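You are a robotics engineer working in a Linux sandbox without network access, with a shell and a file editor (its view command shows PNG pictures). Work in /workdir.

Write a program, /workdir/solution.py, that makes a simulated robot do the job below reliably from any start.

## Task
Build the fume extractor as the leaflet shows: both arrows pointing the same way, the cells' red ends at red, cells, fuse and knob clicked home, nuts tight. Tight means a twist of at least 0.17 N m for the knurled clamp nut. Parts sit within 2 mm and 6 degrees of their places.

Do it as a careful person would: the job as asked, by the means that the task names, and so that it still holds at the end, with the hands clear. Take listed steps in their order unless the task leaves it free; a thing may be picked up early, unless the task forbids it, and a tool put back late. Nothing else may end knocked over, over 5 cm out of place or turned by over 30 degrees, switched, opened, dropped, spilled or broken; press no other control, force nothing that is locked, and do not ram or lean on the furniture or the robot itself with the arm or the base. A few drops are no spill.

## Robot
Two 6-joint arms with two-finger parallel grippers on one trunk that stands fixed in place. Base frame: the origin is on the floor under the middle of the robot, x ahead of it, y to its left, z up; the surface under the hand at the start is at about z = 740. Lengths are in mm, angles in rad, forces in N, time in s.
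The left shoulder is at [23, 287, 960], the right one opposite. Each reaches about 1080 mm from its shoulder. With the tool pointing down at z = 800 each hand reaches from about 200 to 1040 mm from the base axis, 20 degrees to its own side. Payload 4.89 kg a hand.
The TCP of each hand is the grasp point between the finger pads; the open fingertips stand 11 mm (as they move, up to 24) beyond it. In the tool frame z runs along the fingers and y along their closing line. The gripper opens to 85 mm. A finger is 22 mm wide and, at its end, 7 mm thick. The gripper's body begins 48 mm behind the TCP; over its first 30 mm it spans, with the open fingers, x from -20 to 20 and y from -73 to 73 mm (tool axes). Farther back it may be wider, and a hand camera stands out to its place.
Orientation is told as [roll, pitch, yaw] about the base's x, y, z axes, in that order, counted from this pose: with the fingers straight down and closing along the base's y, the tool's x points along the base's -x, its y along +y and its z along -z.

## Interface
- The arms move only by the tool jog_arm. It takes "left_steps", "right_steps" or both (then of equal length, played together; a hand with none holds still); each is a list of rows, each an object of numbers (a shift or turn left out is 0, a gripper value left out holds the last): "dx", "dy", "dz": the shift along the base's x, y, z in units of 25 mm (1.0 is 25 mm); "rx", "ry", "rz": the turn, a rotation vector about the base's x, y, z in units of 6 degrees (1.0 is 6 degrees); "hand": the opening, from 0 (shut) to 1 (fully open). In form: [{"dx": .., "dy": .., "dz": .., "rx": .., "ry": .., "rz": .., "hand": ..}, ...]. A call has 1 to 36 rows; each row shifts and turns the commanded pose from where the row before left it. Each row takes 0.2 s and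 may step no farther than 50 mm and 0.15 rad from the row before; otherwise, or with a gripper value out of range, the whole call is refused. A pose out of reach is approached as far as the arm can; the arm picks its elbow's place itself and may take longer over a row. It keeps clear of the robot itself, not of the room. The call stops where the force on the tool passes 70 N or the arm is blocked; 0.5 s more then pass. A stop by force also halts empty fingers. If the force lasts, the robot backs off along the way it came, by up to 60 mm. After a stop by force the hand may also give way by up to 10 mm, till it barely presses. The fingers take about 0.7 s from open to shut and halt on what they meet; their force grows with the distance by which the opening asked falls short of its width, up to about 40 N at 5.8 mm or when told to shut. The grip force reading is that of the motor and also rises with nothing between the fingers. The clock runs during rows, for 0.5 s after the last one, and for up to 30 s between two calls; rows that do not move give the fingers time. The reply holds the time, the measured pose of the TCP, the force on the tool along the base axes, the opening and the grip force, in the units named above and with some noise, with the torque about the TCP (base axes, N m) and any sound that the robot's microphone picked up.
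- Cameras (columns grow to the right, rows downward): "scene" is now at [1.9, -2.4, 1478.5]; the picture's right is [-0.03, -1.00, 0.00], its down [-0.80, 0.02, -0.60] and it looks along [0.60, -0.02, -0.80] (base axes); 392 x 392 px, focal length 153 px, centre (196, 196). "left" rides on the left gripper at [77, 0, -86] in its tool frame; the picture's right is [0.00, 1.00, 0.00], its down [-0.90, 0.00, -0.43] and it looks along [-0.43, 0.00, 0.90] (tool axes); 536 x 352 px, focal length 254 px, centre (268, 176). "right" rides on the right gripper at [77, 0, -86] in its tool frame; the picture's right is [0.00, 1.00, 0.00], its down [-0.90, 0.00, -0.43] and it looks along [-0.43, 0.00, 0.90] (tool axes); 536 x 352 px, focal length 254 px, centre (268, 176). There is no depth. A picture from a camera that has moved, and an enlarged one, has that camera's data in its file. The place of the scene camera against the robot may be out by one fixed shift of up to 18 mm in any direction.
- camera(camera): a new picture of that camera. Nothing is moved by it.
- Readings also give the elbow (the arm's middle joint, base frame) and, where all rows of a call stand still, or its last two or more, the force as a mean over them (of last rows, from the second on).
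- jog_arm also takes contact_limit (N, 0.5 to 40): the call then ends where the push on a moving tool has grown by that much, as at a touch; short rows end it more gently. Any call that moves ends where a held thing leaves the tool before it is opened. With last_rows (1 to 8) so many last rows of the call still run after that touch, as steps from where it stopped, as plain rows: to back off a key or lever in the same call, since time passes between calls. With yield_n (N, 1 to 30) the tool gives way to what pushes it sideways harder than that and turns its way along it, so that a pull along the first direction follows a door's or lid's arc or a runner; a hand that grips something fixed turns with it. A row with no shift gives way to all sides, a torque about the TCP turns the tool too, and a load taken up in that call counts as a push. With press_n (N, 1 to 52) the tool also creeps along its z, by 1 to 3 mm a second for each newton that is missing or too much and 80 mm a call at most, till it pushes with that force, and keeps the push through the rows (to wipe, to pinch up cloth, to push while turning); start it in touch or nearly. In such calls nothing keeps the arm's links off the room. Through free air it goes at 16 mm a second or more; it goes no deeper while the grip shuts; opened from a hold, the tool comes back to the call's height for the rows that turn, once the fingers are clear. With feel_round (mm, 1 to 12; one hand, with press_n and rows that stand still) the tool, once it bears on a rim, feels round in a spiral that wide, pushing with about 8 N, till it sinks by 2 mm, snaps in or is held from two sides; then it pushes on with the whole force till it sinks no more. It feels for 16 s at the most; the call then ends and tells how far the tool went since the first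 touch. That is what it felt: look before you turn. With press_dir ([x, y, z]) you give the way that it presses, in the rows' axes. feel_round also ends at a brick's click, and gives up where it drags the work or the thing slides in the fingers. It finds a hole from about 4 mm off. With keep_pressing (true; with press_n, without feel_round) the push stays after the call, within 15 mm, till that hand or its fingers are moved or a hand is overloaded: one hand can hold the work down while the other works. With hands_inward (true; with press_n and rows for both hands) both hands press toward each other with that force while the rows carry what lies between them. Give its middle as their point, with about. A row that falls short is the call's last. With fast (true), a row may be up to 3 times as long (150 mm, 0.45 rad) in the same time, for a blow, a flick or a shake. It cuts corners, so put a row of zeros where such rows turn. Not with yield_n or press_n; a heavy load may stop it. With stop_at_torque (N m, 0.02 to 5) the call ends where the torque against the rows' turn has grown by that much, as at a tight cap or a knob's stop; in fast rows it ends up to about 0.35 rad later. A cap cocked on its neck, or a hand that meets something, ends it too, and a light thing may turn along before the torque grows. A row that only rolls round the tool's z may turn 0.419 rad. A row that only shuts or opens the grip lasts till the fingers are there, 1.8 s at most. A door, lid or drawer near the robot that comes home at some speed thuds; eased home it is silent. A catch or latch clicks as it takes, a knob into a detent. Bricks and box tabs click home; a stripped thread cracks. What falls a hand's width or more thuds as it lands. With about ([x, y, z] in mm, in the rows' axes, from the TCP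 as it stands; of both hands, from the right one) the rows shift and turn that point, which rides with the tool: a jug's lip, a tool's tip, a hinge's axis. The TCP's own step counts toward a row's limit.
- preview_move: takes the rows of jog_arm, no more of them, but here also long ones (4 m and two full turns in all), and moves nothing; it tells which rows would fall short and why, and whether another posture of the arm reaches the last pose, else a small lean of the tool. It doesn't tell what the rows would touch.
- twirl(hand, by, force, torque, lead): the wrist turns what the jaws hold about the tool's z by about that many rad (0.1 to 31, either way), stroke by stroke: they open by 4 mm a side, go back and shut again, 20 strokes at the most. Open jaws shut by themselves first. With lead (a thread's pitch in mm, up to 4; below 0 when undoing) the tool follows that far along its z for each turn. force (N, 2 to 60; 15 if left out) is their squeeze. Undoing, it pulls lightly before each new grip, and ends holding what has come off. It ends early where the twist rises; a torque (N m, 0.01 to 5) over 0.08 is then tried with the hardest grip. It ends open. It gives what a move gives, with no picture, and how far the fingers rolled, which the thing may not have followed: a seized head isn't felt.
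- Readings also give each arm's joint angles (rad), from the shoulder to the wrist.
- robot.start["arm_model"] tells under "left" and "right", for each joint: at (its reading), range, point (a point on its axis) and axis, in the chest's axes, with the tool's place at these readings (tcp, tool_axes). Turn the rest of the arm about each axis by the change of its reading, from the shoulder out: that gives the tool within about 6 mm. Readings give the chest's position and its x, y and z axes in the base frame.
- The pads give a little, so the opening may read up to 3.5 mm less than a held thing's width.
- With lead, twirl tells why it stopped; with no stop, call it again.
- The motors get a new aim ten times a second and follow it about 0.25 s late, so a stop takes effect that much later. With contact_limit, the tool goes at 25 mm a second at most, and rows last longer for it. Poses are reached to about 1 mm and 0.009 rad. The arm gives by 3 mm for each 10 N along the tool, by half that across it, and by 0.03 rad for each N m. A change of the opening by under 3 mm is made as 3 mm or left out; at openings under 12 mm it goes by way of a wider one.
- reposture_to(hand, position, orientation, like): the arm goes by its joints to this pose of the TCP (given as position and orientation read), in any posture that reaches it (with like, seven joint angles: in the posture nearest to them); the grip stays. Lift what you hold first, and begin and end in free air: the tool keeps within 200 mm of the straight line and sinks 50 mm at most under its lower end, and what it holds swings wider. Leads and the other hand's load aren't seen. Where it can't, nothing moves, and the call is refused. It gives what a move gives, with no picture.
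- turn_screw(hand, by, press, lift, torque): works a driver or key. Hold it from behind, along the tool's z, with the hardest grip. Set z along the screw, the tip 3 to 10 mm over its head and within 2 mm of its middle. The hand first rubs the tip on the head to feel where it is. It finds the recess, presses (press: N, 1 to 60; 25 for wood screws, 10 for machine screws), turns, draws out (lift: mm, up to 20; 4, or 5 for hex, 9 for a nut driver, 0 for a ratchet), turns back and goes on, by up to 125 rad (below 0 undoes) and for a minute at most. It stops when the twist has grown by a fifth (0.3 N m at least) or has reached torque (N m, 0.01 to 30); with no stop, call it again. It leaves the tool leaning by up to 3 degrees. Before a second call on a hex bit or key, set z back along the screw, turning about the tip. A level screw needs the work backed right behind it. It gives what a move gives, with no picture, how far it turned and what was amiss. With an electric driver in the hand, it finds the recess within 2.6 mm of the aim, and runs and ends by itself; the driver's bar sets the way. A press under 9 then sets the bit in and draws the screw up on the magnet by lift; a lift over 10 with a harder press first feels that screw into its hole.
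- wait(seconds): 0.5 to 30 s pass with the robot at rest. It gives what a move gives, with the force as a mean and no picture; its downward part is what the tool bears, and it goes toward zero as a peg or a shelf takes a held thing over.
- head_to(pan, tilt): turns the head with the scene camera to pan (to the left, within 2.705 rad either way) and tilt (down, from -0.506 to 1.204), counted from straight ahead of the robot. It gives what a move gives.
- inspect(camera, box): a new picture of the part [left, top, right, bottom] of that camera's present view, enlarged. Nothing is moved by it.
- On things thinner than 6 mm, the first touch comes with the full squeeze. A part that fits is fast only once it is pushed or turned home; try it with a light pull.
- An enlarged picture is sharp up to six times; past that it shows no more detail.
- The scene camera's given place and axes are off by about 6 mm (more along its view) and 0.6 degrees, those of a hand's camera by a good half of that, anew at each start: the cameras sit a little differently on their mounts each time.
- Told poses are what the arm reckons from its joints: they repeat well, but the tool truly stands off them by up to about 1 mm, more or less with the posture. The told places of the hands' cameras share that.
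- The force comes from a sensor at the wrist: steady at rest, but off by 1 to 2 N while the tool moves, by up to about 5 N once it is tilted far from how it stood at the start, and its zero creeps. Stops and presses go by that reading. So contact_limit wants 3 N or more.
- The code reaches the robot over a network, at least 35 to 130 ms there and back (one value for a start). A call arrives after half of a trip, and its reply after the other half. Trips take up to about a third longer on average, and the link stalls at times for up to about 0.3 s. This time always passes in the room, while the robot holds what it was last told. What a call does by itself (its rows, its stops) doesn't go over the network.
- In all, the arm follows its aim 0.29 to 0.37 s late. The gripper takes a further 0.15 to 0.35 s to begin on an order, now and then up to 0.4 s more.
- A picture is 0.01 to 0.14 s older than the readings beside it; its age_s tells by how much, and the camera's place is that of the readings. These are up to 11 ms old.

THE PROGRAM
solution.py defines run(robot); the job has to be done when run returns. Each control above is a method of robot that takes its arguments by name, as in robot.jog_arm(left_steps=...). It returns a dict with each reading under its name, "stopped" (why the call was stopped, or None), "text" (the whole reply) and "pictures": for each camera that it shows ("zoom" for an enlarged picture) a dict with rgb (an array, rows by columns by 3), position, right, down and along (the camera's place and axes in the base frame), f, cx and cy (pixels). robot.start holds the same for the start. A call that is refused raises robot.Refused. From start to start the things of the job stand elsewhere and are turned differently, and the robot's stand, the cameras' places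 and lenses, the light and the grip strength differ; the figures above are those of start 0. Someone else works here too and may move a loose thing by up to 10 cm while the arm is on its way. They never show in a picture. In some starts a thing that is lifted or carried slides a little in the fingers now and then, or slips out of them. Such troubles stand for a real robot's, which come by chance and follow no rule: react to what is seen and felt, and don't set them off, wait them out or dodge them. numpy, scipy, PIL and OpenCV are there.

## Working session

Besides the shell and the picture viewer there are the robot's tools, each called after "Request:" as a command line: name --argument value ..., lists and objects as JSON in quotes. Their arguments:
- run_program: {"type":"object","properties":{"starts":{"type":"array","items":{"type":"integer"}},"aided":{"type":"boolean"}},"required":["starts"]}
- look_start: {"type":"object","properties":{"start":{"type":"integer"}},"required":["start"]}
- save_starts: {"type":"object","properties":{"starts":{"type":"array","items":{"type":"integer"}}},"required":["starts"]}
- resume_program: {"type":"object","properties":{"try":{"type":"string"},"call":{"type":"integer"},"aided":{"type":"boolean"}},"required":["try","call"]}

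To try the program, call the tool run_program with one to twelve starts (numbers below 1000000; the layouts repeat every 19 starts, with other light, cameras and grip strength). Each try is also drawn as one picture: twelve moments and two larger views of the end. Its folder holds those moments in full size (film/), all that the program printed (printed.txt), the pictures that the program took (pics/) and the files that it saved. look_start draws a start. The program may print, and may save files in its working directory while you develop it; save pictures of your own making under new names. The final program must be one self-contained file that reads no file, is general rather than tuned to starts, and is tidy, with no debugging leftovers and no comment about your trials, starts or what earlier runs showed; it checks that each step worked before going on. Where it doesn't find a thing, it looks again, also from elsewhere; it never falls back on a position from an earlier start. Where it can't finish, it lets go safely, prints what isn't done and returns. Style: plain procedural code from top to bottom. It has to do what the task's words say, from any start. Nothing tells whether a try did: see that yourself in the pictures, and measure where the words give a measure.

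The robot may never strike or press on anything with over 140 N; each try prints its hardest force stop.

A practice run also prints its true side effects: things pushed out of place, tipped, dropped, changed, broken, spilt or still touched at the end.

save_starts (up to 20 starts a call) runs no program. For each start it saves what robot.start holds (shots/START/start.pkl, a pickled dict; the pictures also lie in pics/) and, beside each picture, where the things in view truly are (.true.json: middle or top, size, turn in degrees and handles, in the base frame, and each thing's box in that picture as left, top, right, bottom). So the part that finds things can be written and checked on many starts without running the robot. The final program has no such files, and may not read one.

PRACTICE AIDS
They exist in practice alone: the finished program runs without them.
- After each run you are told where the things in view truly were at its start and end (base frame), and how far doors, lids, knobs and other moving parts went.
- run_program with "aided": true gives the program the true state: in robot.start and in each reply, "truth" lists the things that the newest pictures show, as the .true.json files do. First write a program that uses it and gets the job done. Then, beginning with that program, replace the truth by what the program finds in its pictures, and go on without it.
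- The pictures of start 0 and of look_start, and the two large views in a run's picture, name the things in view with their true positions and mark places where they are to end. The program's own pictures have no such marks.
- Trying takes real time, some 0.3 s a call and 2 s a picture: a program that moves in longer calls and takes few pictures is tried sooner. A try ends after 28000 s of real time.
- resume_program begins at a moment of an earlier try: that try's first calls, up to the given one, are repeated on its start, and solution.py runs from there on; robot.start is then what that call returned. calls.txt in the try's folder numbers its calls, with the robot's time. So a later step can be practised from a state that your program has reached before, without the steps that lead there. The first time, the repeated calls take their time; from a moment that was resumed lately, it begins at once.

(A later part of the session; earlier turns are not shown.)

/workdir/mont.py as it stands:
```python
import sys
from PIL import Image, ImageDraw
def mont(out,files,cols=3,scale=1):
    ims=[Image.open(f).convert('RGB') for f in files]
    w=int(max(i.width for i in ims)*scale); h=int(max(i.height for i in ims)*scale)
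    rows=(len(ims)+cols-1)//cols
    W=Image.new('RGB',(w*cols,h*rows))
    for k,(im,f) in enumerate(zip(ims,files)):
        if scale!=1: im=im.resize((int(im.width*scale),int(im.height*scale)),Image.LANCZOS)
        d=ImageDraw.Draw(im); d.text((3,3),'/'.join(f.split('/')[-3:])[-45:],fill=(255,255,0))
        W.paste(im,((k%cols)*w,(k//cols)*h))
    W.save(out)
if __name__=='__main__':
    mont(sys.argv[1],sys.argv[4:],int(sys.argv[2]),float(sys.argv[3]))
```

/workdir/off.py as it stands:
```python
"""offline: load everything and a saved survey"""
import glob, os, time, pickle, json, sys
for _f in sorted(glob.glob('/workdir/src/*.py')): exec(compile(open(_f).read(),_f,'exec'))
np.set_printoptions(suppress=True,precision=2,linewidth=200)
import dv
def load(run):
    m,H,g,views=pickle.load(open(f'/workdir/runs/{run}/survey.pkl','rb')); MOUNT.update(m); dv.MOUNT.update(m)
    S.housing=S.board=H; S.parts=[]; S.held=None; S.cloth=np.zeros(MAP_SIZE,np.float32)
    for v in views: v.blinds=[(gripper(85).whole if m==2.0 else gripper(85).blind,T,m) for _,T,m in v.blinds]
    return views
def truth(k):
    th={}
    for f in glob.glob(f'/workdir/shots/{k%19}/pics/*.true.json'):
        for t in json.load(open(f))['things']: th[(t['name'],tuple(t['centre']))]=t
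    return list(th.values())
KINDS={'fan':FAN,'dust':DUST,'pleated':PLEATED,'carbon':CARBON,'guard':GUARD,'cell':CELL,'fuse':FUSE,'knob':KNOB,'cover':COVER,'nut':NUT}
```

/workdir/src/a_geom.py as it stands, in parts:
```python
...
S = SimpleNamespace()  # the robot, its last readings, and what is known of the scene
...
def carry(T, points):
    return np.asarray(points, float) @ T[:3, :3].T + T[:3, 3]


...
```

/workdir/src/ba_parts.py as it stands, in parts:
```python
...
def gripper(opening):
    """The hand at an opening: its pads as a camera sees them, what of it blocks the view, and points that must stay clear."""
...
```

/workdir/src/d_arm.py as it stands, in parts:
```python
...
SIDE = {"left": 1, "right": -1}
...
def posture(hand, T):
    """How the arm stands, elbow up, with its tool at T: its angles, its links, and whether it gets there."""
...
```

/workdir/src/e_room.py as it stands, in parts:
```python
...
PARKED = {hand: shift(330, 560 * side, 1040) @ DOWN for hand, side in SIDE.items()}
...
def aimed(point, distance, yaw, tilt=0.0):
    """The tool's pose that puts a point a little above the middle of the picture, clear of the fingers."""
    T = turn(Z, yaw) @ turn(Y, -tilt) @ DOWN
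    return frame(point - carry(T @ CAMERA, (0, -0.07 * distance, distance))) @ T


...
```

View /workdir/pics/a.png

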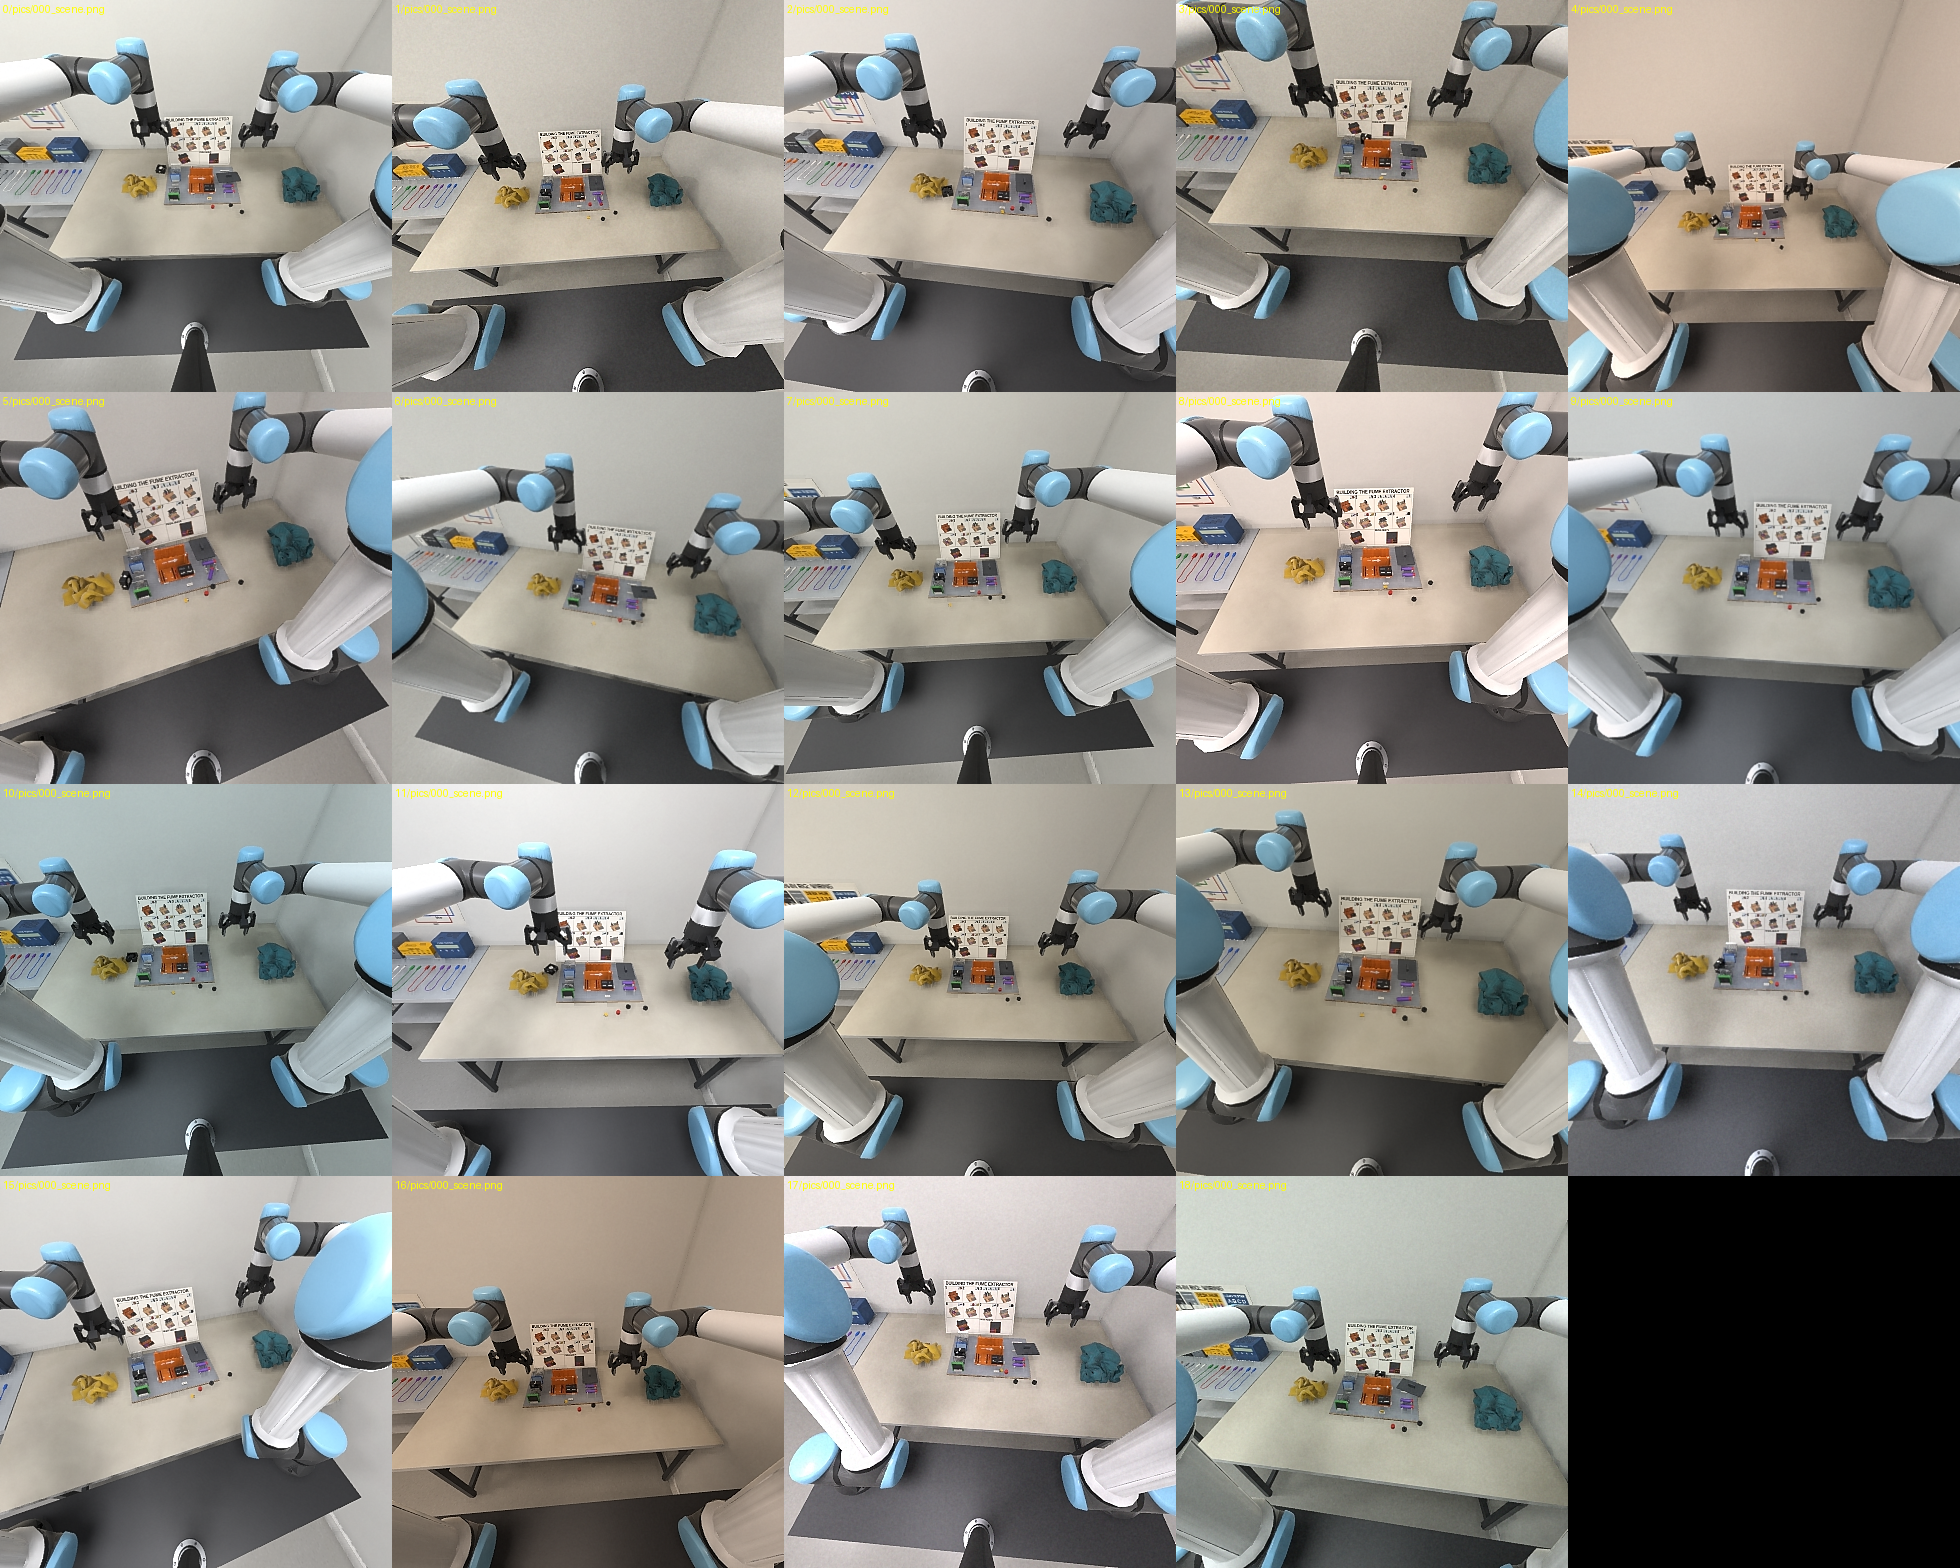

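```bash
cd /workdir && python3 mont.py pics/a.png 2 2.5 shots/4/pics/000_scene.png shots/5/pics/000_scene.png && cat shots/4/pics/000_scene.json && cat shots/5/pics/000_scene.json; sed -n 1,60p runs/011_start7/log.txt | sed 's/[a-z]* joints allow a turn.*\]//' | cut -c1-200 | head -50
```

```text
{"position": [19.2, -1.3, 1504.7], "right": [-0.0119, -0.9999, 0.0], "down": [-0.6147, 0.0073, -0.7887], "along": [0.7887, -0.0094, -0.6148], "f": 148.1, "cx": 196.0, "cy": 196.0, "age_s": 0.052}{"position": [-5.3, -26.3, 1475.1], "right": [-0.3095, -0.9509, 0.0], "down": [-0.7851, 0.2555, -0.5642], "along": [0.5365, -0.1746, -0.8257], "f": 200.7, "cx": 196.0, "cy": 196.0, "age_s": 0.116}[   3.9 c5]    jog_arm 8  l p=[-340.2  513.4  298. ] o=[-0.1  0.   0. ] F=[0.2, -0.5, 0.0] M=[0.08, -0.01, -0.01] w=85.2 g=0.0 
[   7.6 c6]    jog_arm 15  r p=[  0.8  10.5 167.1] o=[ -0.1  -0.2 -89.8] F=[0.3, -0.2, 0.1] M=[0.03, 0.04, 0.0] w=85.2 g=0.1 
[   7.6 c7] housing 0.78 [-2.14  0.33  1.05  0.17  0.59 -0.45]
[  10.5 c9]    jog_arm 9  r p=[-30.3  32.9 160.9] o=[  0.1 -15.1 -45.1] F=[-0.8, -0.6, 0.5] M=[0.12, -0.1, 0.04] w=85.2 g=0.0 
[  10.5 c10] housing 0.67 [-1.85  0.11  1.14  0.27  0.56 -0.47]
[  13.3 c12]    jog_arm 9  r p=[-10.5  -0.3 167.8] o=[ 0.1  0.1 -0.1] F=[-0.1, 0.1, 0.0] M=[-0.01, 0.0, -0.01] w=85.2 g=0.1 
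[  13.3 c13] housing 0.76 [-1.27  0.21  0.97  0.19  0.47 -0.45]
[  16.4 c15]    jog_arm 10  r p=[-31.7 -33.7 159.8] o=[ -0.1 -14.7  44.8] F=[0.1, -0.3, -0.1] M=[0.08, 0.03, 0.02] w=85.2 g=0.0 
[  16.4 c16] housing 0.72 [-1.08  0.13  1.27  0.34  0.5  -0.46]
[  19.3 c18]    jog_arm 9  r p=[  1.3 -13.1 168.1] o=[ 0.2 -0.2 90.2] F=[-0.5, -0.3, 0.0] M=[0.05, -0.09, -0.01] w=85.2 g=0.0 
[  19.3 c19] housing 0.77 [-0.97  0.84  0.8   0.43  0.36 -0.49]
[  21.0 c21]    jog_arm 1  r p=[  1.9 -13.  167.7] o=[ 0.2 -0.2 90.2] F=[-0.3, -0.2, 0.6] M=[0.03, -0.04, -0.01] w=30.5 g=0.1 
[  22.6 c23]    jog_arm 1  r p=[  1.9 -13.1 167.7] o=[ 0.2 -0.2 90.2] F=[-0.4, -0.4, 0.2] M=[0.06, -0.06, 0.0] w=85.2 g=0.0 
[  26.7 c24]    jog_arm 16  r p=[-340.3 -605.4  290.2] o=[0.  0.  0.1] F=[0.0, 0.3, -0.4] M=[-0.04, 0.01, 0.0] w=85.2 g=0.1 
[  30.9 c25]    jog_arm 17  l p=[  0.1  11.2 167.9] o=[  0.1   0.1 -90.1] F=[-0.5, -0.1, 0.0] M=[0.03, -0.07, -0.02] w=85.2 g=0.0 
[  30.9 c26] housing 0.74 [ 0.06 -1.51 -1.52 -0.01 -0.05  0.06]
[  33.9 c28]    jog_arm 10  l p=[-32.5  32.8 160.4] o=[ -0.2 -15.1 -44.9] F=[-0.7, -0.2, -0.2] M=[0.04, -0.11, 0.01] w=85.2 g=0.0 
[  33.9 c29] housing 0.61 [ 0.67 -1.78 -1.05  0.    0.11  0.02]
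[  37.0 c31]    jog_arm 10  l p=[-10.6   0.8 168. ] o=[-0.1  0.   0.1] F=[-0.2, -0.1, -0.2] M=[0.01, -0.03, -0.01] w=85.2 g=0.0 
[  37.0 c32] housing 0.72 [ 1.11 -1.09 -1.39  0.03  0.02  0.05]
[  39.8 c34]    jog_arm 9  l p=[-32.9 -32.9 159.6] o=[  0.  -14.8  44.6] F=[-0.6, 0.2, 0.0] M=[0.01, -0.09, 0.0] w=85.2 g=0.0 
[  39.8 c35] housing 0.64 [ 1.    0.3  -1.22 -0.03  0.15  0.04]
[  43.0 c37]    jog_arm 10  l p=[  1.3 -11.4 167.1] o=[ 0.1 -0.1 90.4] F=[-0.5, -0.3, 0.1] M=[0.03, -0.09, -0.01] w=85.2 g=0.1 
[  43.0 c38] housing 0.74 [-0.    0.26 -1.53  0.01 -0.06  0.03]
[  44.9 c40]    jog_arm 1  l p=[  0.3 -11.8 167. ] o=[ 0.1 -0.1 90.4] F=[-0.3, -0.4, 0.1] M=[0.04, -0.05, -0.01] w=30.5 g=0.0 
[  46.9 c42]    jog_arm 1  l p=[  0.3 -11.8 167. ] o=[ 0.1 -0.1 90.4] F=[-0.3, -0.5, 0.2] M=[0.07, -0.07, 0.0] w=85.2 g=0.0 
[  50.7 c43]    jog_arm 14  l p=[-165.8 -150.5  275.1] o=[-0.1  9.8 -0.1] F=[0.7, -0.1, 0.3] M=[0.03, 0.09, -0.03] w=85.2 g=0.0 
[  53.5 c45]    jog_arm 10  l p=[-157.4 -137.2  274.7] o=[  0.1  10.1 -60. ] F=[-0.1, -0.7, 0.3] M=[0.1, -0.04, -0.01] w=85.2 g=0.1 
[  56.5 c47]    jog_arm 11  l p=[-15.5 200.9 275.6] o=[0.  9.9 0.2] F=[0.3, -0.5, 0.2] M=[0.06, 0.01, -0.03] w=85.2 g=0.1 
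[  56.5 c48] recognise wire guard sup 0.52 col 0.99 n 1397 at [-79.99 157.75  29.06] up [0.03 0.01 1.  ] o001_r_wire_guard.jpg
[  56.5 c48] recognise dust filter sup 0.55 col 0.82 n 1173 at [ 22.59 159.94  27.82] up [-0.03  0.01  1.  ] o002_r_dust_filter.jpg
[  56.5 c48] recognise pleated filter sup 0.41 col 0.68 n 1103 at [113.09 160.52  28.95] up [-0.   -0.04  1.  ] o003_r_pleated_filter.jpg
[  56.5 c48] recognise carbon filter sup 0.64 col 0.95 n 1087 at [-123.56  159.59   30.8 ] up [-0.04  0.    1.  ] o004_r_carbon_filter.jpg
[  56.5 c48] recognise fan sup 0.43 col 0.88 n 1228 at [-29.69 159.73  29.28] up [-0.   -0.01  1.  ] o005_r_fan.jpg
[  56.5 c48] recognise wire guard sup 0.42 col 0.94 n 1356 at [ 65.23 158.53  30.6 ] up [0.01 0.   1.  ] o006_r_wire_guard.jpg
[  56.5 c48] recognise cover sup 0.46 col 0.96 n 1500 at [  65.63 -158.99   20.58] up [0. 0. 1.] o007_r_cover.jpg
[  56.5 c48] recognise cell sup 0.48 col 0.75 n 820 at [ -37.55 -159.57   12.08] up [0.1  0.   0.99] o008_r_cell.jpg
[  56.5 c48] recognise nut sup 0.50 col 0.90 n 615 at [-173.25 -142.84   -3.01] up [0. 0. 1.] o009_r_nut.jpg
[  56.5 c48] recognise cell sup 0.51 col 0.75 n 859 at [ -77.55 -159.16   12.5 ] up [0.09 0.01 1.  ] o010_r_cell.jpg
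[  56.5 c48] recognise nut sup 0.46 col 0.86 n 595 at [-172.31 -220.69   -2.88] up [-0.01  0.01  1.  ] o011_r_nut.jpg
[  56.5 c48] recognise fuse sup 0.59 col 0.75 n 838 at [-205.28   89.7    -7.62] up [ 1.   -0.04 -0.03] o012_r_fuse.jpg
[  56.5 c48] recognise knob sup 0.52 col 0.84 n 727 at [-136.9   -79.12    7.31] up [0.02 0.04 1.  ] o013_r_knob.jpg
[  56.5 c48] ===== cell0
[  85.4 c49]    jog_arm 11  l p=[ -68.4 -159.9  121.7] o=[  0.1 -14.9  -0.2] F=[-1.2, 0.1, -0.3] M=[0.01, -0.19, 0.0] w=85.2 g=0.1 
[  89.1 c51]    jog_arm 14  l p=[ -36.8 -127.6  122.1] o=[  0.2 -14.9 -90.2] F=[-0.3, -0.1, -0.1] M=[0.0, -0.07, -0.02] w=85.2 g=0.2 
[  89.1 c52] recognise cell sup 0.78 col 0.82 n 363 at [ -38.03 -159.63   13.33] up [-0.1   0.01  1.  ] o014_r_cell.jpg
[  89.1 c52] plan cell 1.0s (np.float64(19.0), 'left', 0, np.float64(3.1), 0, 30)
[  93.5 c53]    jog_arm 5  l p=[ -34.7 -159.2   52.8] o=[ -4.4   0.5 -89.4] F=[0.3, 0.1, 0.5] M=[-0.01, 0.01, 0.0] w=30.5 g=0.0 
[  93.5 c54] settle cell sup 0.81 col 0.81 n 217 moved [-0.01  0.65 -0.2   0.61 -0.   -0.23] o015_cell.jpg
[  94.4 c55]    jog_arm 1  l p=[ -35.4 -158.5   46.7] o=[ -4.9   1.  -90.6] F=[0.4, -1.0, 0.4] M=[0.13, 0.04, 0.0] w=30.5 g=0.0 
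```

View /workdir/pics/a.png

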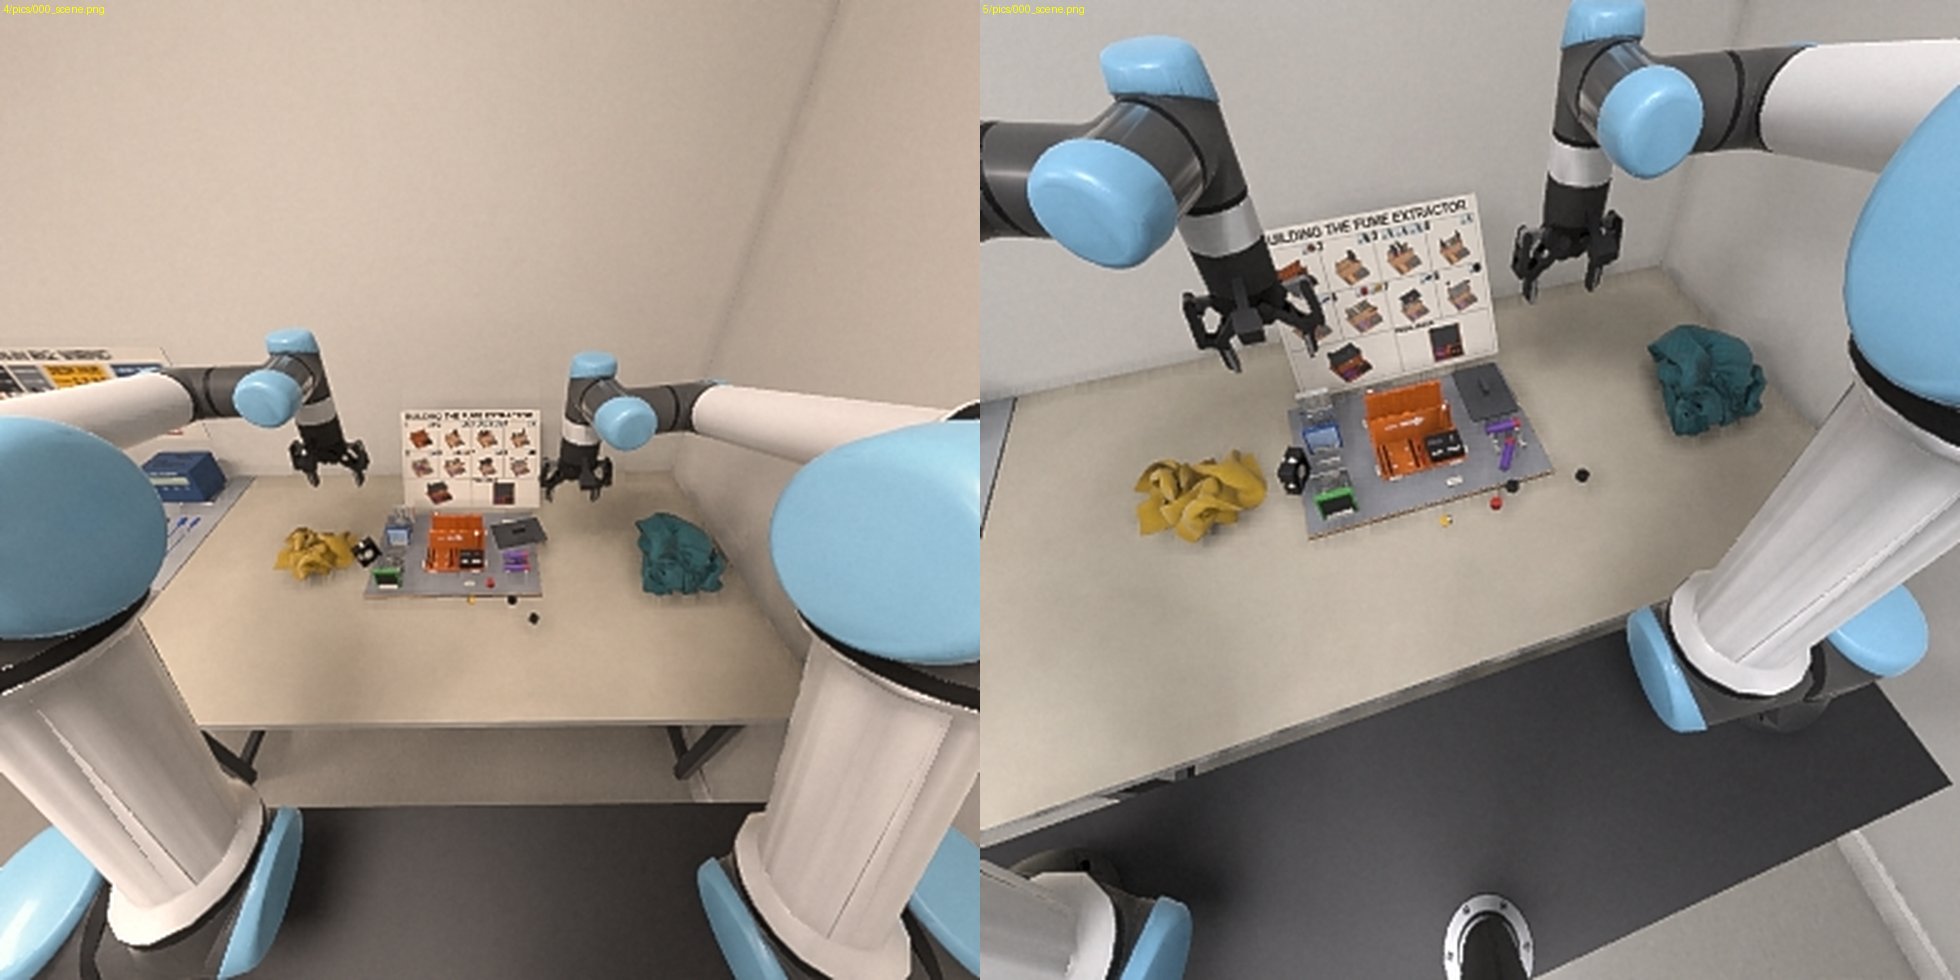

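```bash
cd /workdir && python3 - <<'E'
from off import *
for k,pts in ((4,[((672,470),740),((800,660),740),((705,790),0),((200,725),740),((252,478),740),((470,478),740)]),(5,[((1662-980,268),740),((1810-980,425),740),((1850-980,845),0),((1940-980,950),0)])):
    d=json.load(open(f'shots/{k}/pics/000_scene.json')); R=np.stack([d['right'],d['down'],d['along']],1); o=np.array(d['position'])
    h=np.array([t['centre'] for t in truth(k) if 'housing' in t['name']][0])
    for (u,v),z in pts:
        r=R@[(u/2.5-196)/d['f'],(v/2.5-196)/d['f'],1]; p=o+r*(z-o[2])/r[2]; print(k,p,p-h)
st=pickle.load(open('shots/4/start.pkl','rb')); S.robot=SimpleNamespace(start=st)
for k in range(19):
    h=[t['centre'] for t in truth(k) if 'housing' in t['name']]; print(k,h,end='; ')
a=posture('right',PARKED['right']); print(); print(np.array(a.links).reshape(-1,3))
print(st['arm_model']['right'])
E
```

```text
4 [1109.8  -671.26  740.  ] [ 386.8  -766.26  -47.  ]
4 [ 407.84 -661.35  740.  ] [-315.16 -756.35  -47.  ]
4 [ 359.68 -702.27    0.  ] [-363.32 -797.27 -787.  ]
4 [298.83 532.37 740.  ] [-424.17  437.37  -47.  ]
4 [1078.54  820.33  740.  ] [355.54 725.33 -47.  ]
4 [1069.45   56.29  740.  ] [346.45 -38.71 -47.  ]
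5 [ 971.44 -857.68  740.  ] [ 348.44 -752.68  -47.  ]
5 [ 413.21 -858.53  740.  ] [-209.79 -753.53  -47.  ]
5 [-310.44 -886.14    0.  ] [-933.44 -781.14 -787.  ]
5 [-525.05 -939.17    0.  ] [-1148.05  -834.17  -787.  ]
0 [[623.0, -55.0, 787.0]]; 1 [[723.0, 45.0, 787.0]]; 2 [[673.0, -5.0, 787.0]]; 3 [[723.0, -5.0, 787.0]]; 4 [[723.0, 95.0, 787.0]]; 5 [[623.0, -105.0, 787.0]]; 6 [[623.0, 45.0, 787.0]]; 7 [[673.0, 45.0, 787.0]]; 8 [[673.0, -55.0, 787.0]]; 9 [[673.0, -5.0, 787.0]]; 10 [[673.0, 95.0, 787.0]]; 11 []; 12 [[773.0, -5.0, 787.0]]; 13 [[623.0, 45.0, 787.0]]; 14 [[673.0, 45.0, 787.0]]; 15 [[623.0, -105.0, 787.0]]; 16 [[773.0, 95.0, 787.0]]; 17 [[673.0, -5.0, 787.0]]; 18 [[723.0, 95.0, 787.0]]; 
[[ -68.65 -245.82 1325.6 ]
 [ 162.8  -559.18 1282.  ]
 [ 146.71 -571.06 1282.  ]
 [ 270.59 -479.56 1282.  ]
 [ 258.7  -463.48 1282.  ]
 [ 330.   -560.   1282.  ]
 [ 330.   -560.   1302.  ]
 [ 330.   -560.   1212.  ]]
{'at': [0.18675, 0.32498, 0.0, 1.54619, 1.87117, 1.57027, 0.18623], 'range': [[-2.96706, 2.96706], [-1.65806, 1.95477], [0.0, 0.0], [0.03491, 2.86234], [-1.15192, 4.76475], [-2.96706, 2.96706], [-3.05433, 3.05433]], 'point': [[60.0, -420.0, 0.0], [34.4, -284.4, 0.0], [34.4, -284.4, 0.0], [192.0, -387.9, 402.8], [560.0, -318.4, 286.8], [536.4, -193.6, 286.8], [634.6, -175.0, 186.8]], 'axis': [[0.0, 0.0, 1.0], [-0.1857, 0.9826, 0.0], [0.0, 0.0, 0.0], [-0.1857, 0.9826, 0.0], [0.1857, -0.9826, 0.0], [-0.9826, -0.1857, -0.0001], [-0.0001, 0.0006, -1.0]], 'slides': [False, False, False, False, False, False, False], 'tcp': [634.6, -174.9, 44.7], 'tool_axes': [[-1.0, -0.0006, 0.0001], [-0.0006, 1.0, 0.0006], [-0.0001, 0.0006, -1.0]]}
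```

```bash
cd /workdir && grep -h "heard\|left the tool" runs/011_*/log.txt | sed 's/[a-z]* joints allow a turn.*\]//' | cut -c1-420; grep -A22 "===== guard0" runs/011_start6/log.txt | sed 's/[a-z]* joints allow a turn.*\]//' | cut -c1-200; grep -h "recognise" runs/011_*/log.txt | grep -v "^\[  5" | cut -c1-130 | head -60
```

```text
[ 114.2 c74]    jog_arm 6 {'press_n': 25, 'press_dir': [0, 0, -1]} l p=[-49.7 -27.   57.9] o=[  0.1  -2.1 -89.8] F=[-5.5, 4.1, 23.7] M=[0.15, 0.08, 0.02] w=4.9 g=37.0  | heard: snap
[ 163.3 c110]    jog_arm 6 {'press_n': 15, 'press_dir': [0, 0, -1]} l p=[-50.9 -60.1  51.9] o=[ 0.1 -3.1 59.9] F=[-4.0, 3.1, 13.8] M=[0.03, 0.06, 0.04] w=19.6 g=39.5  | heard: snap
[ 219.4 c148]    jog_arm 6 {'press_n': 15, 'press_dir': [0, 0, -1]} r p=[-36.4  36.3  35.2] o=[-25.4   0.   90.3] F=[-0.9, 1.1, 14.0] M=[-0.05, 0.13, 0.05] w=17.8 g=39.8  | heard: snap
[ 138.1 c95]    jog_arm 6 {'press_n': 15, 'press_dir': [0, 0, -1]} l p=[-50.  -57.6  53.2] o=[ -0.1  -1.1 -60.2] F=[-2.7, 1.8, 13.4] M=[0.06, 0.14, 0.03] w=19.6 g=39.2  | heard: snap
[ 191.1 c133]    jog_arm 4  l p=[111.4 160.1  99.6] o=[ -0.2   0.  -90.4] F=[-0.4, -0.3, -0.1] M=[0.04, -0.06, -0.01] w=0.0 g=32.9  | stopped in row 4 (left hand): the held thing left the tool; the commanded pose is now the measured one
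[ 223.5 c167]    jog_arm 6 {'press_n': 15, 'press_dir': [0, 0, -1]} l p=[-50.9 -59.9  53. ] o=[ 0.7 -2.7 59.6] F=[-3.5, 2.0, 15.2] M=[0.14, 0.09, -0.01] w=20.0 g=43.8  | heard: snap
[ 246.5 c179] ===== guard0
[ 250.8 c180]    jog_arm 14  l p=[-107.4  170.4  131.8] o=[ -0.2 -15.1   0.1] F=[-0.3, 0.1, -0.1] M=[0.01, -0.04, 0.01] w=18.0 g=0.1 
[ 254.4 c182]    jog_arm 14  l p=[-78.4 199.3 130.9] o=[  0.1 -14.9 -89.9] F=[0.3, 0.8, -0.5] M=[-0.14, 0.02, -0.02] w=18.0 g=0.1 
[ 254.4 c183] recognise wire guard sup 0.81 col 1.00 n 640 at [-80.05 159.85  29.1 ] up [ 0. -0.  1.] o042_r_wire_guard.jpg
[ 254.4 c183] plan wire guard 0.2s (np.float64(8.6), 'left', 0, np.float64(3.0), 0, 15)
[ 257.4 c184]    jog_arm 4  l p=[-79.7 159.5  98.9] o=[  0.1  -0.1 -90.1] F=[0.1, 0.6, 0.5] M=[-0.09, 0.02, 0.01] w=14.9 g=0.1 
[ 257.4 c185] settle wire guard sup 0.81 col 1.00 n 147 moved [ 0.11 -0.24  0.04 -0.09  0.27 -0.1 ] o043_wire_guard.jpg
[ 258.4 c186]    jog_arm 1  l p=[-80.6 159.3  91.5] o=[  0.    0.4 -90.1] F=[0.4, 0.5, -0.2] M=[-0.07, 0.05, 0.0] w=14.9 g=0.1 
[ 260.1 c187]    jog_arm 5 {'contact_limit': 6} l p=[-79.6 160.3  77. ] o=[  0.    0.3 -90.1] F=[0.0, 0.5, -0.1] M=[-0.07, 0.01, 0.02] w=14.9 g=0.1 
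[ 261.3 c188]    jog_arm 1  l p=[-79.6 160.3  77. ] o=[  0.    0.3 -90.1] F=[0.2, 0.3, -0.1] M=[-0.05, 0.03, 0.02] w=2.8 g=35.7 
[ 262.8 c189]    jog_arm 4  l p=[-80.  160.4  99.1] o=[  0.    0.3 -90.1] F=[-0.3, 1.0, -0.4] M=[-0.14, -0.04, -0.01] w=2.8 g=35.3 
[ 262.8 c190] settle wire guard sup 0.90 col 0.75 n 106 moved [-0.88 -0.22  0.02 -0.43  0.8  -0.01] o044_wire_guard.jpg
[ 262.8 c190] put 5.820993659153415 0 11
[ 264.4 c191]    jog_arm 3  l p=[-80.2 160.1 173.9] o=[  0.    0.3 -90.1] F=[0.1, 0.2, -0.5] M=[-0.03, 0.03, -0.01] w=2.8 g=35.3 
[ 267.4 c192]    jog_arm 12  l p=[ 32.3 -64.1 174. ] o=[ 0.5 -1.1 -0.1] F=[0.1, 0.2, -0.7] M=[-0.05, 0.02, 0.01] w=2.8 g=36.1 
[ 268.7 c193]    jog_arm 3  l p=[ 31.5 -63.5 150.9] o=[ 0.4 -1.  -0.1] F=[0.2, 0.3, 0.0] M=[-0.05, 0.03, 0.01] w=2.8 g=35.6 
[ 268.7 c194] housing 0.76 [ 0.15 -0.09 -0.18 -0.16  0.08 -0.06]
[ 268.7 c195] settle wire guard sup 0.96 col 0.56 n 106 moved [ 0.86  0.04  0.24  0.18 -0.98 -0.05] o045_wire_guard.jpg
[ 270.6 c196]    jog_arm 5  l p=[ 31.5 -63.4 145.4] o=[-0.3  0.4 -0.1] F=[-0.4, 0.3, 0.0] M=[-0.04, -0.05, 0.02] w=2.8 g=35.6 
[ 270.6 c197] housing 0.76 [-0.02 -0.02  0.02  0.07 -0.02 -0.01]
[ 270.6 c198] settle wire guard sup 0.96 col 0.56 n 106 moved [ 0.04  0.05  0.17  0.07 -0.19 -0.05] o046_wire_guard.jpg
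[ 272.5 c199]    jog_arm 5  l p=[ 31.9 -63.3 144.6] o=[ 0.2  0.5 -0.1] F=[-0.2, 0.2, -0.1] M=[-0.03, -0.03, 0.0] w=2.8 g=35.8 
[ 272.5 c200] housing 0.76 [-0.05 -0.01 -0.07 -0.01  0.04  0.03]
[  90.4 c52] recognise fuse sup 0.95 col 0.99 n 210 at [-124.08  -40.19   10.29] up [-0.01 -0.01  1.  ] o014_r_fuse.jpg
[ 128.2 c85] recognise fuse sup 0.93 col 0.99 n 271 at [-49.1  -28.51  34.68] up [0.01 0.   1.  ] o024_r_fuse.jpg
[ 136.2 c89] recognise knob sup 0.79 col 0.98 n 392 at [-172.75  -56.15   -3.22] up [-0.    0.02  1.  ] o025_r_knob.jpg
[ 178.6 c123] recognise knob sup 0.81 col 0.99 n 387 at [-49.41 -58.4   33.09] up [0.02 0.   1.  ] o035_r_knob.jpg
[ 190.5 c128] recognise cell sup 0.85 col 0.86 n 360 at [ -37.54 -160.15   11.69] up [ 0.53 -0.    0.85] o036_r_cell.jpg
[ 235.6 c161] recognise cell sup 0.91 col 0.74 n 318 at [-28.75  35.21  16.78] up [0.62 0.01 0.78] o046_r_cell.jpg
[  87.4 c52] recognise fuse sup 0.00 col 0.00 n 335 at [-205.71  -91.77   -3.84] up [0.16 0.07 0.99] o014_r_fuse.jpg
[ 105.9 c64] recognise knob sup 0.82 col 0.99 n 327 at [-117.58 -104.7     6.74] up [-0.03  0.01  1.  ] o016_r_knob.jpg
[ 153.9 c109] recognise knob sup 0.83 col 0.99 n 392 at [-49.76 -58.21  32.78] up [ 0.01 -0.    1.  ] o029_r_knob.jpg
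[  86.9 c52] recognise fan sup 0.92 col 0.99 n 525 at [-30.1  160.12  29.46] up [ 0. -0.  1.] o014_r_fan.jpg
[ 127.5 c84] recognise fan sup 0.90 col 0.86 n 364 at [ 32.35 -35.86  33.86] up [0. 0. 1.] o021_r_fan.jpg
[ 135.4 c88] recognise dust filter sup 0.89 col 0.99 n 428 at [ 21.97 160.08  28.79] up [ 0. -0.  1.] o022_r_dust_filter.jpg
[ 174.8 c123] recognise dust filter sup 0.92 col 0.89 n 333 at [31.52 45.38 34.16] up [-0. -0.  1.] o030_r_dust_filter.jpg
[ 182.6 c127] recognise pleated filter sup 0.90 col 0.92 n 448 at [111.74 160.34  29.38] up [ 0. -0.  1.] o031_r_pleated_filter.jp
[ 203.0 c141] recognise carbon filter sup 0.89 col 0.97 n 425 at [-124.14  159.97   29.04] up [ 0. -0.  1.] o033_r_carbon_filter.j
[ 246.5 c179] recognise carbon filter sup 0.87 col 0.86 n 354 at [31.7  -4.19 34.17] up [-0. -0.  1.] o041_r_carbon_filter.jpg
[ 254.4 c183] recognise wire guard sup 0.81 col 1.00 n 640 at [-80.05 159.85  29.1 ] up [ 0. -0.  1.] o042_r_wire_guard.jpg
[ 291.0 c215] recognise wire guard sup 0.81 col 0.84 n 392 at [ 31.93 -63.23  34.22] up [-0.  0.  1.] o049_r_wire_guard.jpg
[ 298.9 c219] recognise wire guard sup 0.86 col 1.00 n 699 at [ 65.72 160.2   29.82] up [ 0. -0.  1.] o050_r_wire_guard.jpg
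[ 340.4 c256] recognise wire guard sup 0.84 col 0.86 n 392 at [31.36 63.53 34.01] up [ 0. -0.  1.] o058_r_wire_guard.jpg
[ 351.5 c261] recognise cover sup 0.72 col 1.00 n 909 at [  56.67 -228.4    12.62] up [-0.    0.16  0.99] o059_r_cover.jpg
[ 391.8 c297] recognise cover sup 0.70 col 0.99 n 794 at [32.93  0.62 77.49] up [ 0. -0.  1.] o069_r_cover.jpg
[  89.1 c52] recognise cell sup 0.78 col 0.82 n 363 at [ -38.03 -159.63   13.33] up [-0.1   0.01  1.  ] o014_r_cell.jpg
[ 131.3 c88] recognise cell sup 0.86 col 0.74 n 346 at [-30.06  36.24  25.85] up [ 0.54 -0.2   0.81] o025_r_cell.jpg
[ 139.3 c92] recognise cell sup 0.81 col 0.86 n 362 at [ -77.96 -159.67   13.36] up [0.11 0.03 0.99] o026_r_cell.jpg
[ 185.4 c136] recognise cell sup 0.62 col 0.82 n 356 at [-68.57  37.4   29.63] up [ 0.63 -0.09  0.77] o039_r_cell.jpg
[ 193.4 c140] recognise knob sup 0.79 col 0.98 n 373 at [-137.31  -80.07    7.62] up [-0.02  0.02  1.  ] o040_r_knob.jpg
[ 239.2 c181] recognise knob sup 0.78 col 0.99 n 392 at [-50.27 -58.51  33.6 ] up [ 0.02 -0.01  1.  ] o052_r_knob.jpg
[ 247.0 c185] recognise cover sup 0.63 col 0.96 n 821 at [  66.64 -160.38   19.59] up [0. 0. 1.] o053_r_cover.jpg
[ 287.9 c215] recognise cover sup 0.80 col 0.97 n 780 at [32.64  0.67 78.91] up [-0. -0.  1.] o061_r_cover.jpg
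[ 295.9 c219] recognise nut sup 0.94 col 1.00 n 332 at [-173.07 -142.55   -1.48] up [ 0. -0.  1.] o062_r_nut.jpg
[ 427.1 c258] recognise nut sup 0.96 col 1.00 n 332 at [ -7.83 -57.81  79.15] up [-0. -0.  1.] o072_r_nut.jpg
```

```bash
cd /workdir && python3 - <<'E'
from off import *
st=pickle.load(open('shots/4/start.pkl','rb')); S.robot=SimpleNamespace(start=st); print([k for k in st if k!='pictures'])
for d,yaw,tilt in ((640,58,33),(640,52,35),(620,55,35)):
  print(d,yaw,tilt)
  for hx,hy in ((623,-105),(623,45),(773,95),(773,-105),(623,95)):
    for hand in SIDE:
        T=aimed(np.array([hx,hy,820.]),d,-yaw*SIDE[hand],tilt); a=posture(hand,T); L=np.array(a.links).reshape(-1,3)-(hx,hy,0); g=carry(T,np.r_[gripper(85).fingers,gripper(85).body])-(hx,hy,0)
        print('  ',hx,hy,hand,a.good,round(a.span),np.degrees(a.angles).round(),'tcp',T[:3,3]-(hx,hy,0),'links y',L[:,1].min().round(),L[:,1].max().round(),'grip |y|',abs(g[:,1]).min().round())
E
```

```text
['stopped', 'text', 'time', 'left_position', 'left_orientation', 'left_contact_force', 'left_ft_torque', 'left_opening', 'left_grip_force', 'left_joint angles', 'left_elbow', 'right_position', 'right_orientation', 'right_contact_force', 'right_ft_torque', 'right_opening', 'right_grip_force', 'right_joint angles', 'right_elbow', 'chest position', 'chest axes', 'head pan, tilt', 'arm_model']
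640 58 33
   623 -105 left True 415 [ 15. -11. -31. -70.] tcp [-217.74  348.45 1162.31] links y 428.0 583.0 grip |y| 309.0
   623 -105 right True 466 [-53.  13.  30. 115.] tcp [-217.74 -348.45 1162.31] links y -474.0 -151.0 grip |y| 309.0
   623 45 left True 448 [  45.    8.  -32. -105.] tcp [-217.74  348.45 1162.31] links y 212.0 499.0 grip |y| 309.0
   623 45 right True 425 [-28.  -3.  33.  85.] tcp [-217.74 -348.45 1162.31] links y -549.0 -348.0 grip |y| 309.0
   773 95 left True 523 [ 35.   2. -33. -94.] tcp [-217.74  348.45 1162.31] links y 287.0 529.0 grip |y| 309.0
   773 95 right True 492 [-11. -13.  31.  65.] tcp [-217.74 -348.45 1162.31] links y -593.0 -428.0 grip |y| 309.0
   773 -105 left True 493 [  9. -14. -30. -64.] tcp [-217.74  348.45 1162.31] links y 428.0 596.0 grip |y| 309.0
   773 -105 right True 526 [-36.   3.  33.  95.] tcp [-217.74 -348.45 1162.31] links y -526.0 -278.0 grip |y| 309.0
   623 95 left True 463 [  52.   13.  -31. -114.] tcp [-217.74  348.45 1162.31] links y 160.0 478.0 grip |y| 309.0
   623 95 right True 416 [-17.  -9.  32.  73.] tcp [-217.74 -348.45 1162.31] links y -578.0 -425.0 grip |y| 309.0
640 52 35
   623 -105 left False 371 [ 14. -16. -32. -62.] tcp [-260.17  333.   1147.76] links y 411.0 568.0 grip |y| 290.0
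   623 -105 right False 430 [-63.  16.  31. 119.] tcp [-260.17 -333.   1147.76] links y -451.0 -79.0 grip |y| 290.0
   623 45 left False 413 [  53.   10.  -34. -108.] tcp [-260.17  333.   1147.76] links y 139.0 456.0 grip |y| 290.0
   623 45 right False 386 [-32.  -4.  35.  83.] tcp [-260.17 -333.   1147.76] links y -520.0 -302.0 grip |y| 290.0
   773 95 left True 466 [ 38.   0. -35. -90.] tcp [-260.17  333.   1147.76] links y 245.0 502.0 grip |y| 290.0
   773 95 right True 437 [-10. -18.  30.  57.] tcp [-260.17 -333.   1147.76] links y -578.0 -411.0 grip |y| 290.0
   773 -105 left True 437 [  8. -19. -30. -55.] tcp [-260.17  333.   1147.76] links y 411.0 581.0 grip |y| 290.0
   773 -105 right True 470 [-39.   1.  35.  92.] tcp [-260.17 -333.   1147.76] links y -498.0 -235.0 grip |y| 290.0
   623 95 left False 427 [  61.   15.  -32. -118.] tcp [-260.17  333.   1147.76] links y 87.0 451.0 grip |y| 290.0
   623 95 right False 373 [-17. -14.  32.  65.] tcp [-260.17 -333.   1147.76] links y -561.0 -408.0 grip |y| 290.0
620 55 35
   623 -105 left True 373 [ 13. -15. -32. -64.] tcp [-232.8   332.47 1136.69] links y 413.0 574.0 grip |y| 292.0
   623 -105 right True 427 [-56.  14.  32. 115.] tcp [-232.8  -332.47 1136.69] links y -456.0 -119.0 grip |y| 292.0
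   623 45 left True 409 [  47.    8.  -34. -104.] tcp [-232.8   332.47 1136.69] links y 183.0 479.0 grip |y| 292.0
   623 45 right False 383 [-28.  -5.  35.  81.] tcp [-232.8  -332.47 1136.69] links y -536.0 -335.0 grip |y| 292.0
   773 95 left True 479 [ 36.   0. -35. -91.] tcp [-232.8   332.47 1136.69] links y 271.0 513.0 grip |y| 292.0
   773 95 right True 450 [-10. -17.  31.  60.] tcp [-232.8  -332.47 1136.69] links y -582.0 -413.0 grip |y| 292.0
   773 -105 left True 451 [  8. -18. -31. -58.] tcp [-232.8   332.47 1136.69] links y 413.0 585.0 grip |y| 292.0
   773 -105 right True 482 [-37.   1.  35.  92.] tcp [-232.8  -332.47 1136.69] links y -510.0 -261.0 grip |y| 292.0
   623 95 left True 424 [  55.   13.  -33. -113.] tcp [-232.8   332.47 1136.69] links y 127.0 456.0 grip |y| 292.0
   623 95 right False 374 [-16. -13.  33.  67.] tcp [-232.8  -332.47 1136.69] links y -568.0 -413.0 grip |y| 292.0
```

```bash
cd /workdir && python3 - <<'E'
from off import *
st=pickle.load(open('shots/4/start.pkl','rb')); S.robot=SimpleNamespace(start=st)
for d,yaw,tilt in ((680,68,35),(660,70,36)):
  print(d,yaw,tilt)
  for hx,hy in ((623,-105),(623,45),(773,95),(773,-105),(623,95)):
    for hand in SIDE:
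        T=aimed(np.array([hx,hy,820.]),d,-yaw*SIDE[hand],tilt); a=posture(hand,T); L=np.array(a.links).reshape(-1,3)-(hx,hy,0); g=carry(T,np.r_[gripper(85).fingers,gripper(85).body])-(hx,hy,0)
        print('  ',hx,hy,hand,a.good,round(a.span),np.degrees(a.angles).round(),'tcp',T[:3,3]-(hx,hy,0),'links y',L[:,1].min().round(),L[:,1].max().round(),'grip |y|',abs(g[:,1]).min().round())
E
python3 mont.py pics/a.png 2 0.6 runs/011_start6/o022_r_dust_filter.jpg runs/011_start6/o031_r_pleated_filter.jpg runs/011_start6/o042_r_wire_guard.jpg runs/011_start6/o049_r_wire_guard.jpg runs/011_start7/o072_r_nut.jpg runs/011_start7/o070_nut.jpg
```

```text
680 68 35
   623 -105 left True 467 [ 28.   4. -35. -97.] tcp [-170.82  422.8  1169.92] links y 443.0 642.0 grip |y| 390.0
   623 -105 right True 534 [-54.  20.  29. 127.] tcp [-170.82 -422.8  1169.92] links y -567.0 -240.0 grip |y| 390.0
   623 45 left True 511 [  48.   17.  -31. -121.] tcp [-170.82  422.8  1169.92] links y 281.0 584.0 grip |y| 390.0
   623 45 right True 482 [-37.  10.  34. 108.] tcp [-170.82 -422.8  1169.92] links y -616.0 -367.0 grip |y| 390.0
   773 95 left True 604 [  39.   12.  -33. -111.] tcp [-170.82  422.8  1169.92] links y 346.0 609.0 grip |y| 390.0
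   773 95 right True 551 [-20.  -1.  35.  88.] tcp [-170.82 -422.8  1169.92] links y -662.0 -509.0 grip |y| 390.0
   773 -105 left True 550 [ 19.  -2. -35. -86.] tcp [-170.82  422.8  1169.92] links y 513.0 665.0 grip |y| 390.0
   773 -105 right True 608 [-40.  12.  33. 112.] tcp [-170.82 -422.8  1169.92] links y -607.0 -339.0 grip |y| 390.0
   623 95 left True 530 [  53.   20.  -30. -126.] tcp [-170.82  422.8  1169.92] links y 246.0 570.0 grip |y| 390.0
   623 95 right True 469 [-29.   5.  35.  99.] tcp [-170.82 -422.8  1169.92] links y -637.0 -429.0 grip |y| 390.0
660 70 36
   623 -105 left True 461 [ 26.   4. -36. -97.] tcp [-152.25  418.29 1151.12] links y 458.0 647.0 grip |y| 387.0
   623 -105 right True 529 [-51.  21.  30. 127.] tcp [-152.25 -418.29 1151.12] links y -575.0 -257.0 grip |y| 387.0
   623 45 left True 505 [  45.   17.  -32. -120.] tcp [-152.25  418.29 1151.12] links y 299.0 592.0 grip |y| 387.0
   623 45 right True 475 [-35.  10.  35. 108.] tcp [-152.25 -418.29 1151.12] links y -623.0 -384.0 grip |y| 387.0
   773 95 left True 605 [  38.   12.  -34. -112.] tcp [-152.25  418.29 1151.12] links y 358.0 614.0 grip |y| 387.0
   773 95 right True 553 [-19.  -1.  36.  89.] tcp [-152.25 -418.29 1151.12] links y -664.0 -512.0 grip |y| 387.0
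   773 -105 left True 551 [ 18.  -1. -36. -88.] tcp [-152.25  418.29 1151.12] links y 513.0 667.0 grip |y| 387.0
   773 -105 right True 609 [-39.  13.  34. 113.] tcp [-152.25 -418.29 1151.12] links y -612.0 -352.0 grip |y| 387.0
   623 95 left True 524 [  50.   20.  -30. -126.] tcp [-152.25  418.29 1151.12] links y 263.0 578.0 grip |y| 387.0
   623 95 right True 463 [-27.   5.  36.  99.] tcp [-152.25 -418.29 1151.12] links y -643.0 -444.0 grip |y| 387.0
```

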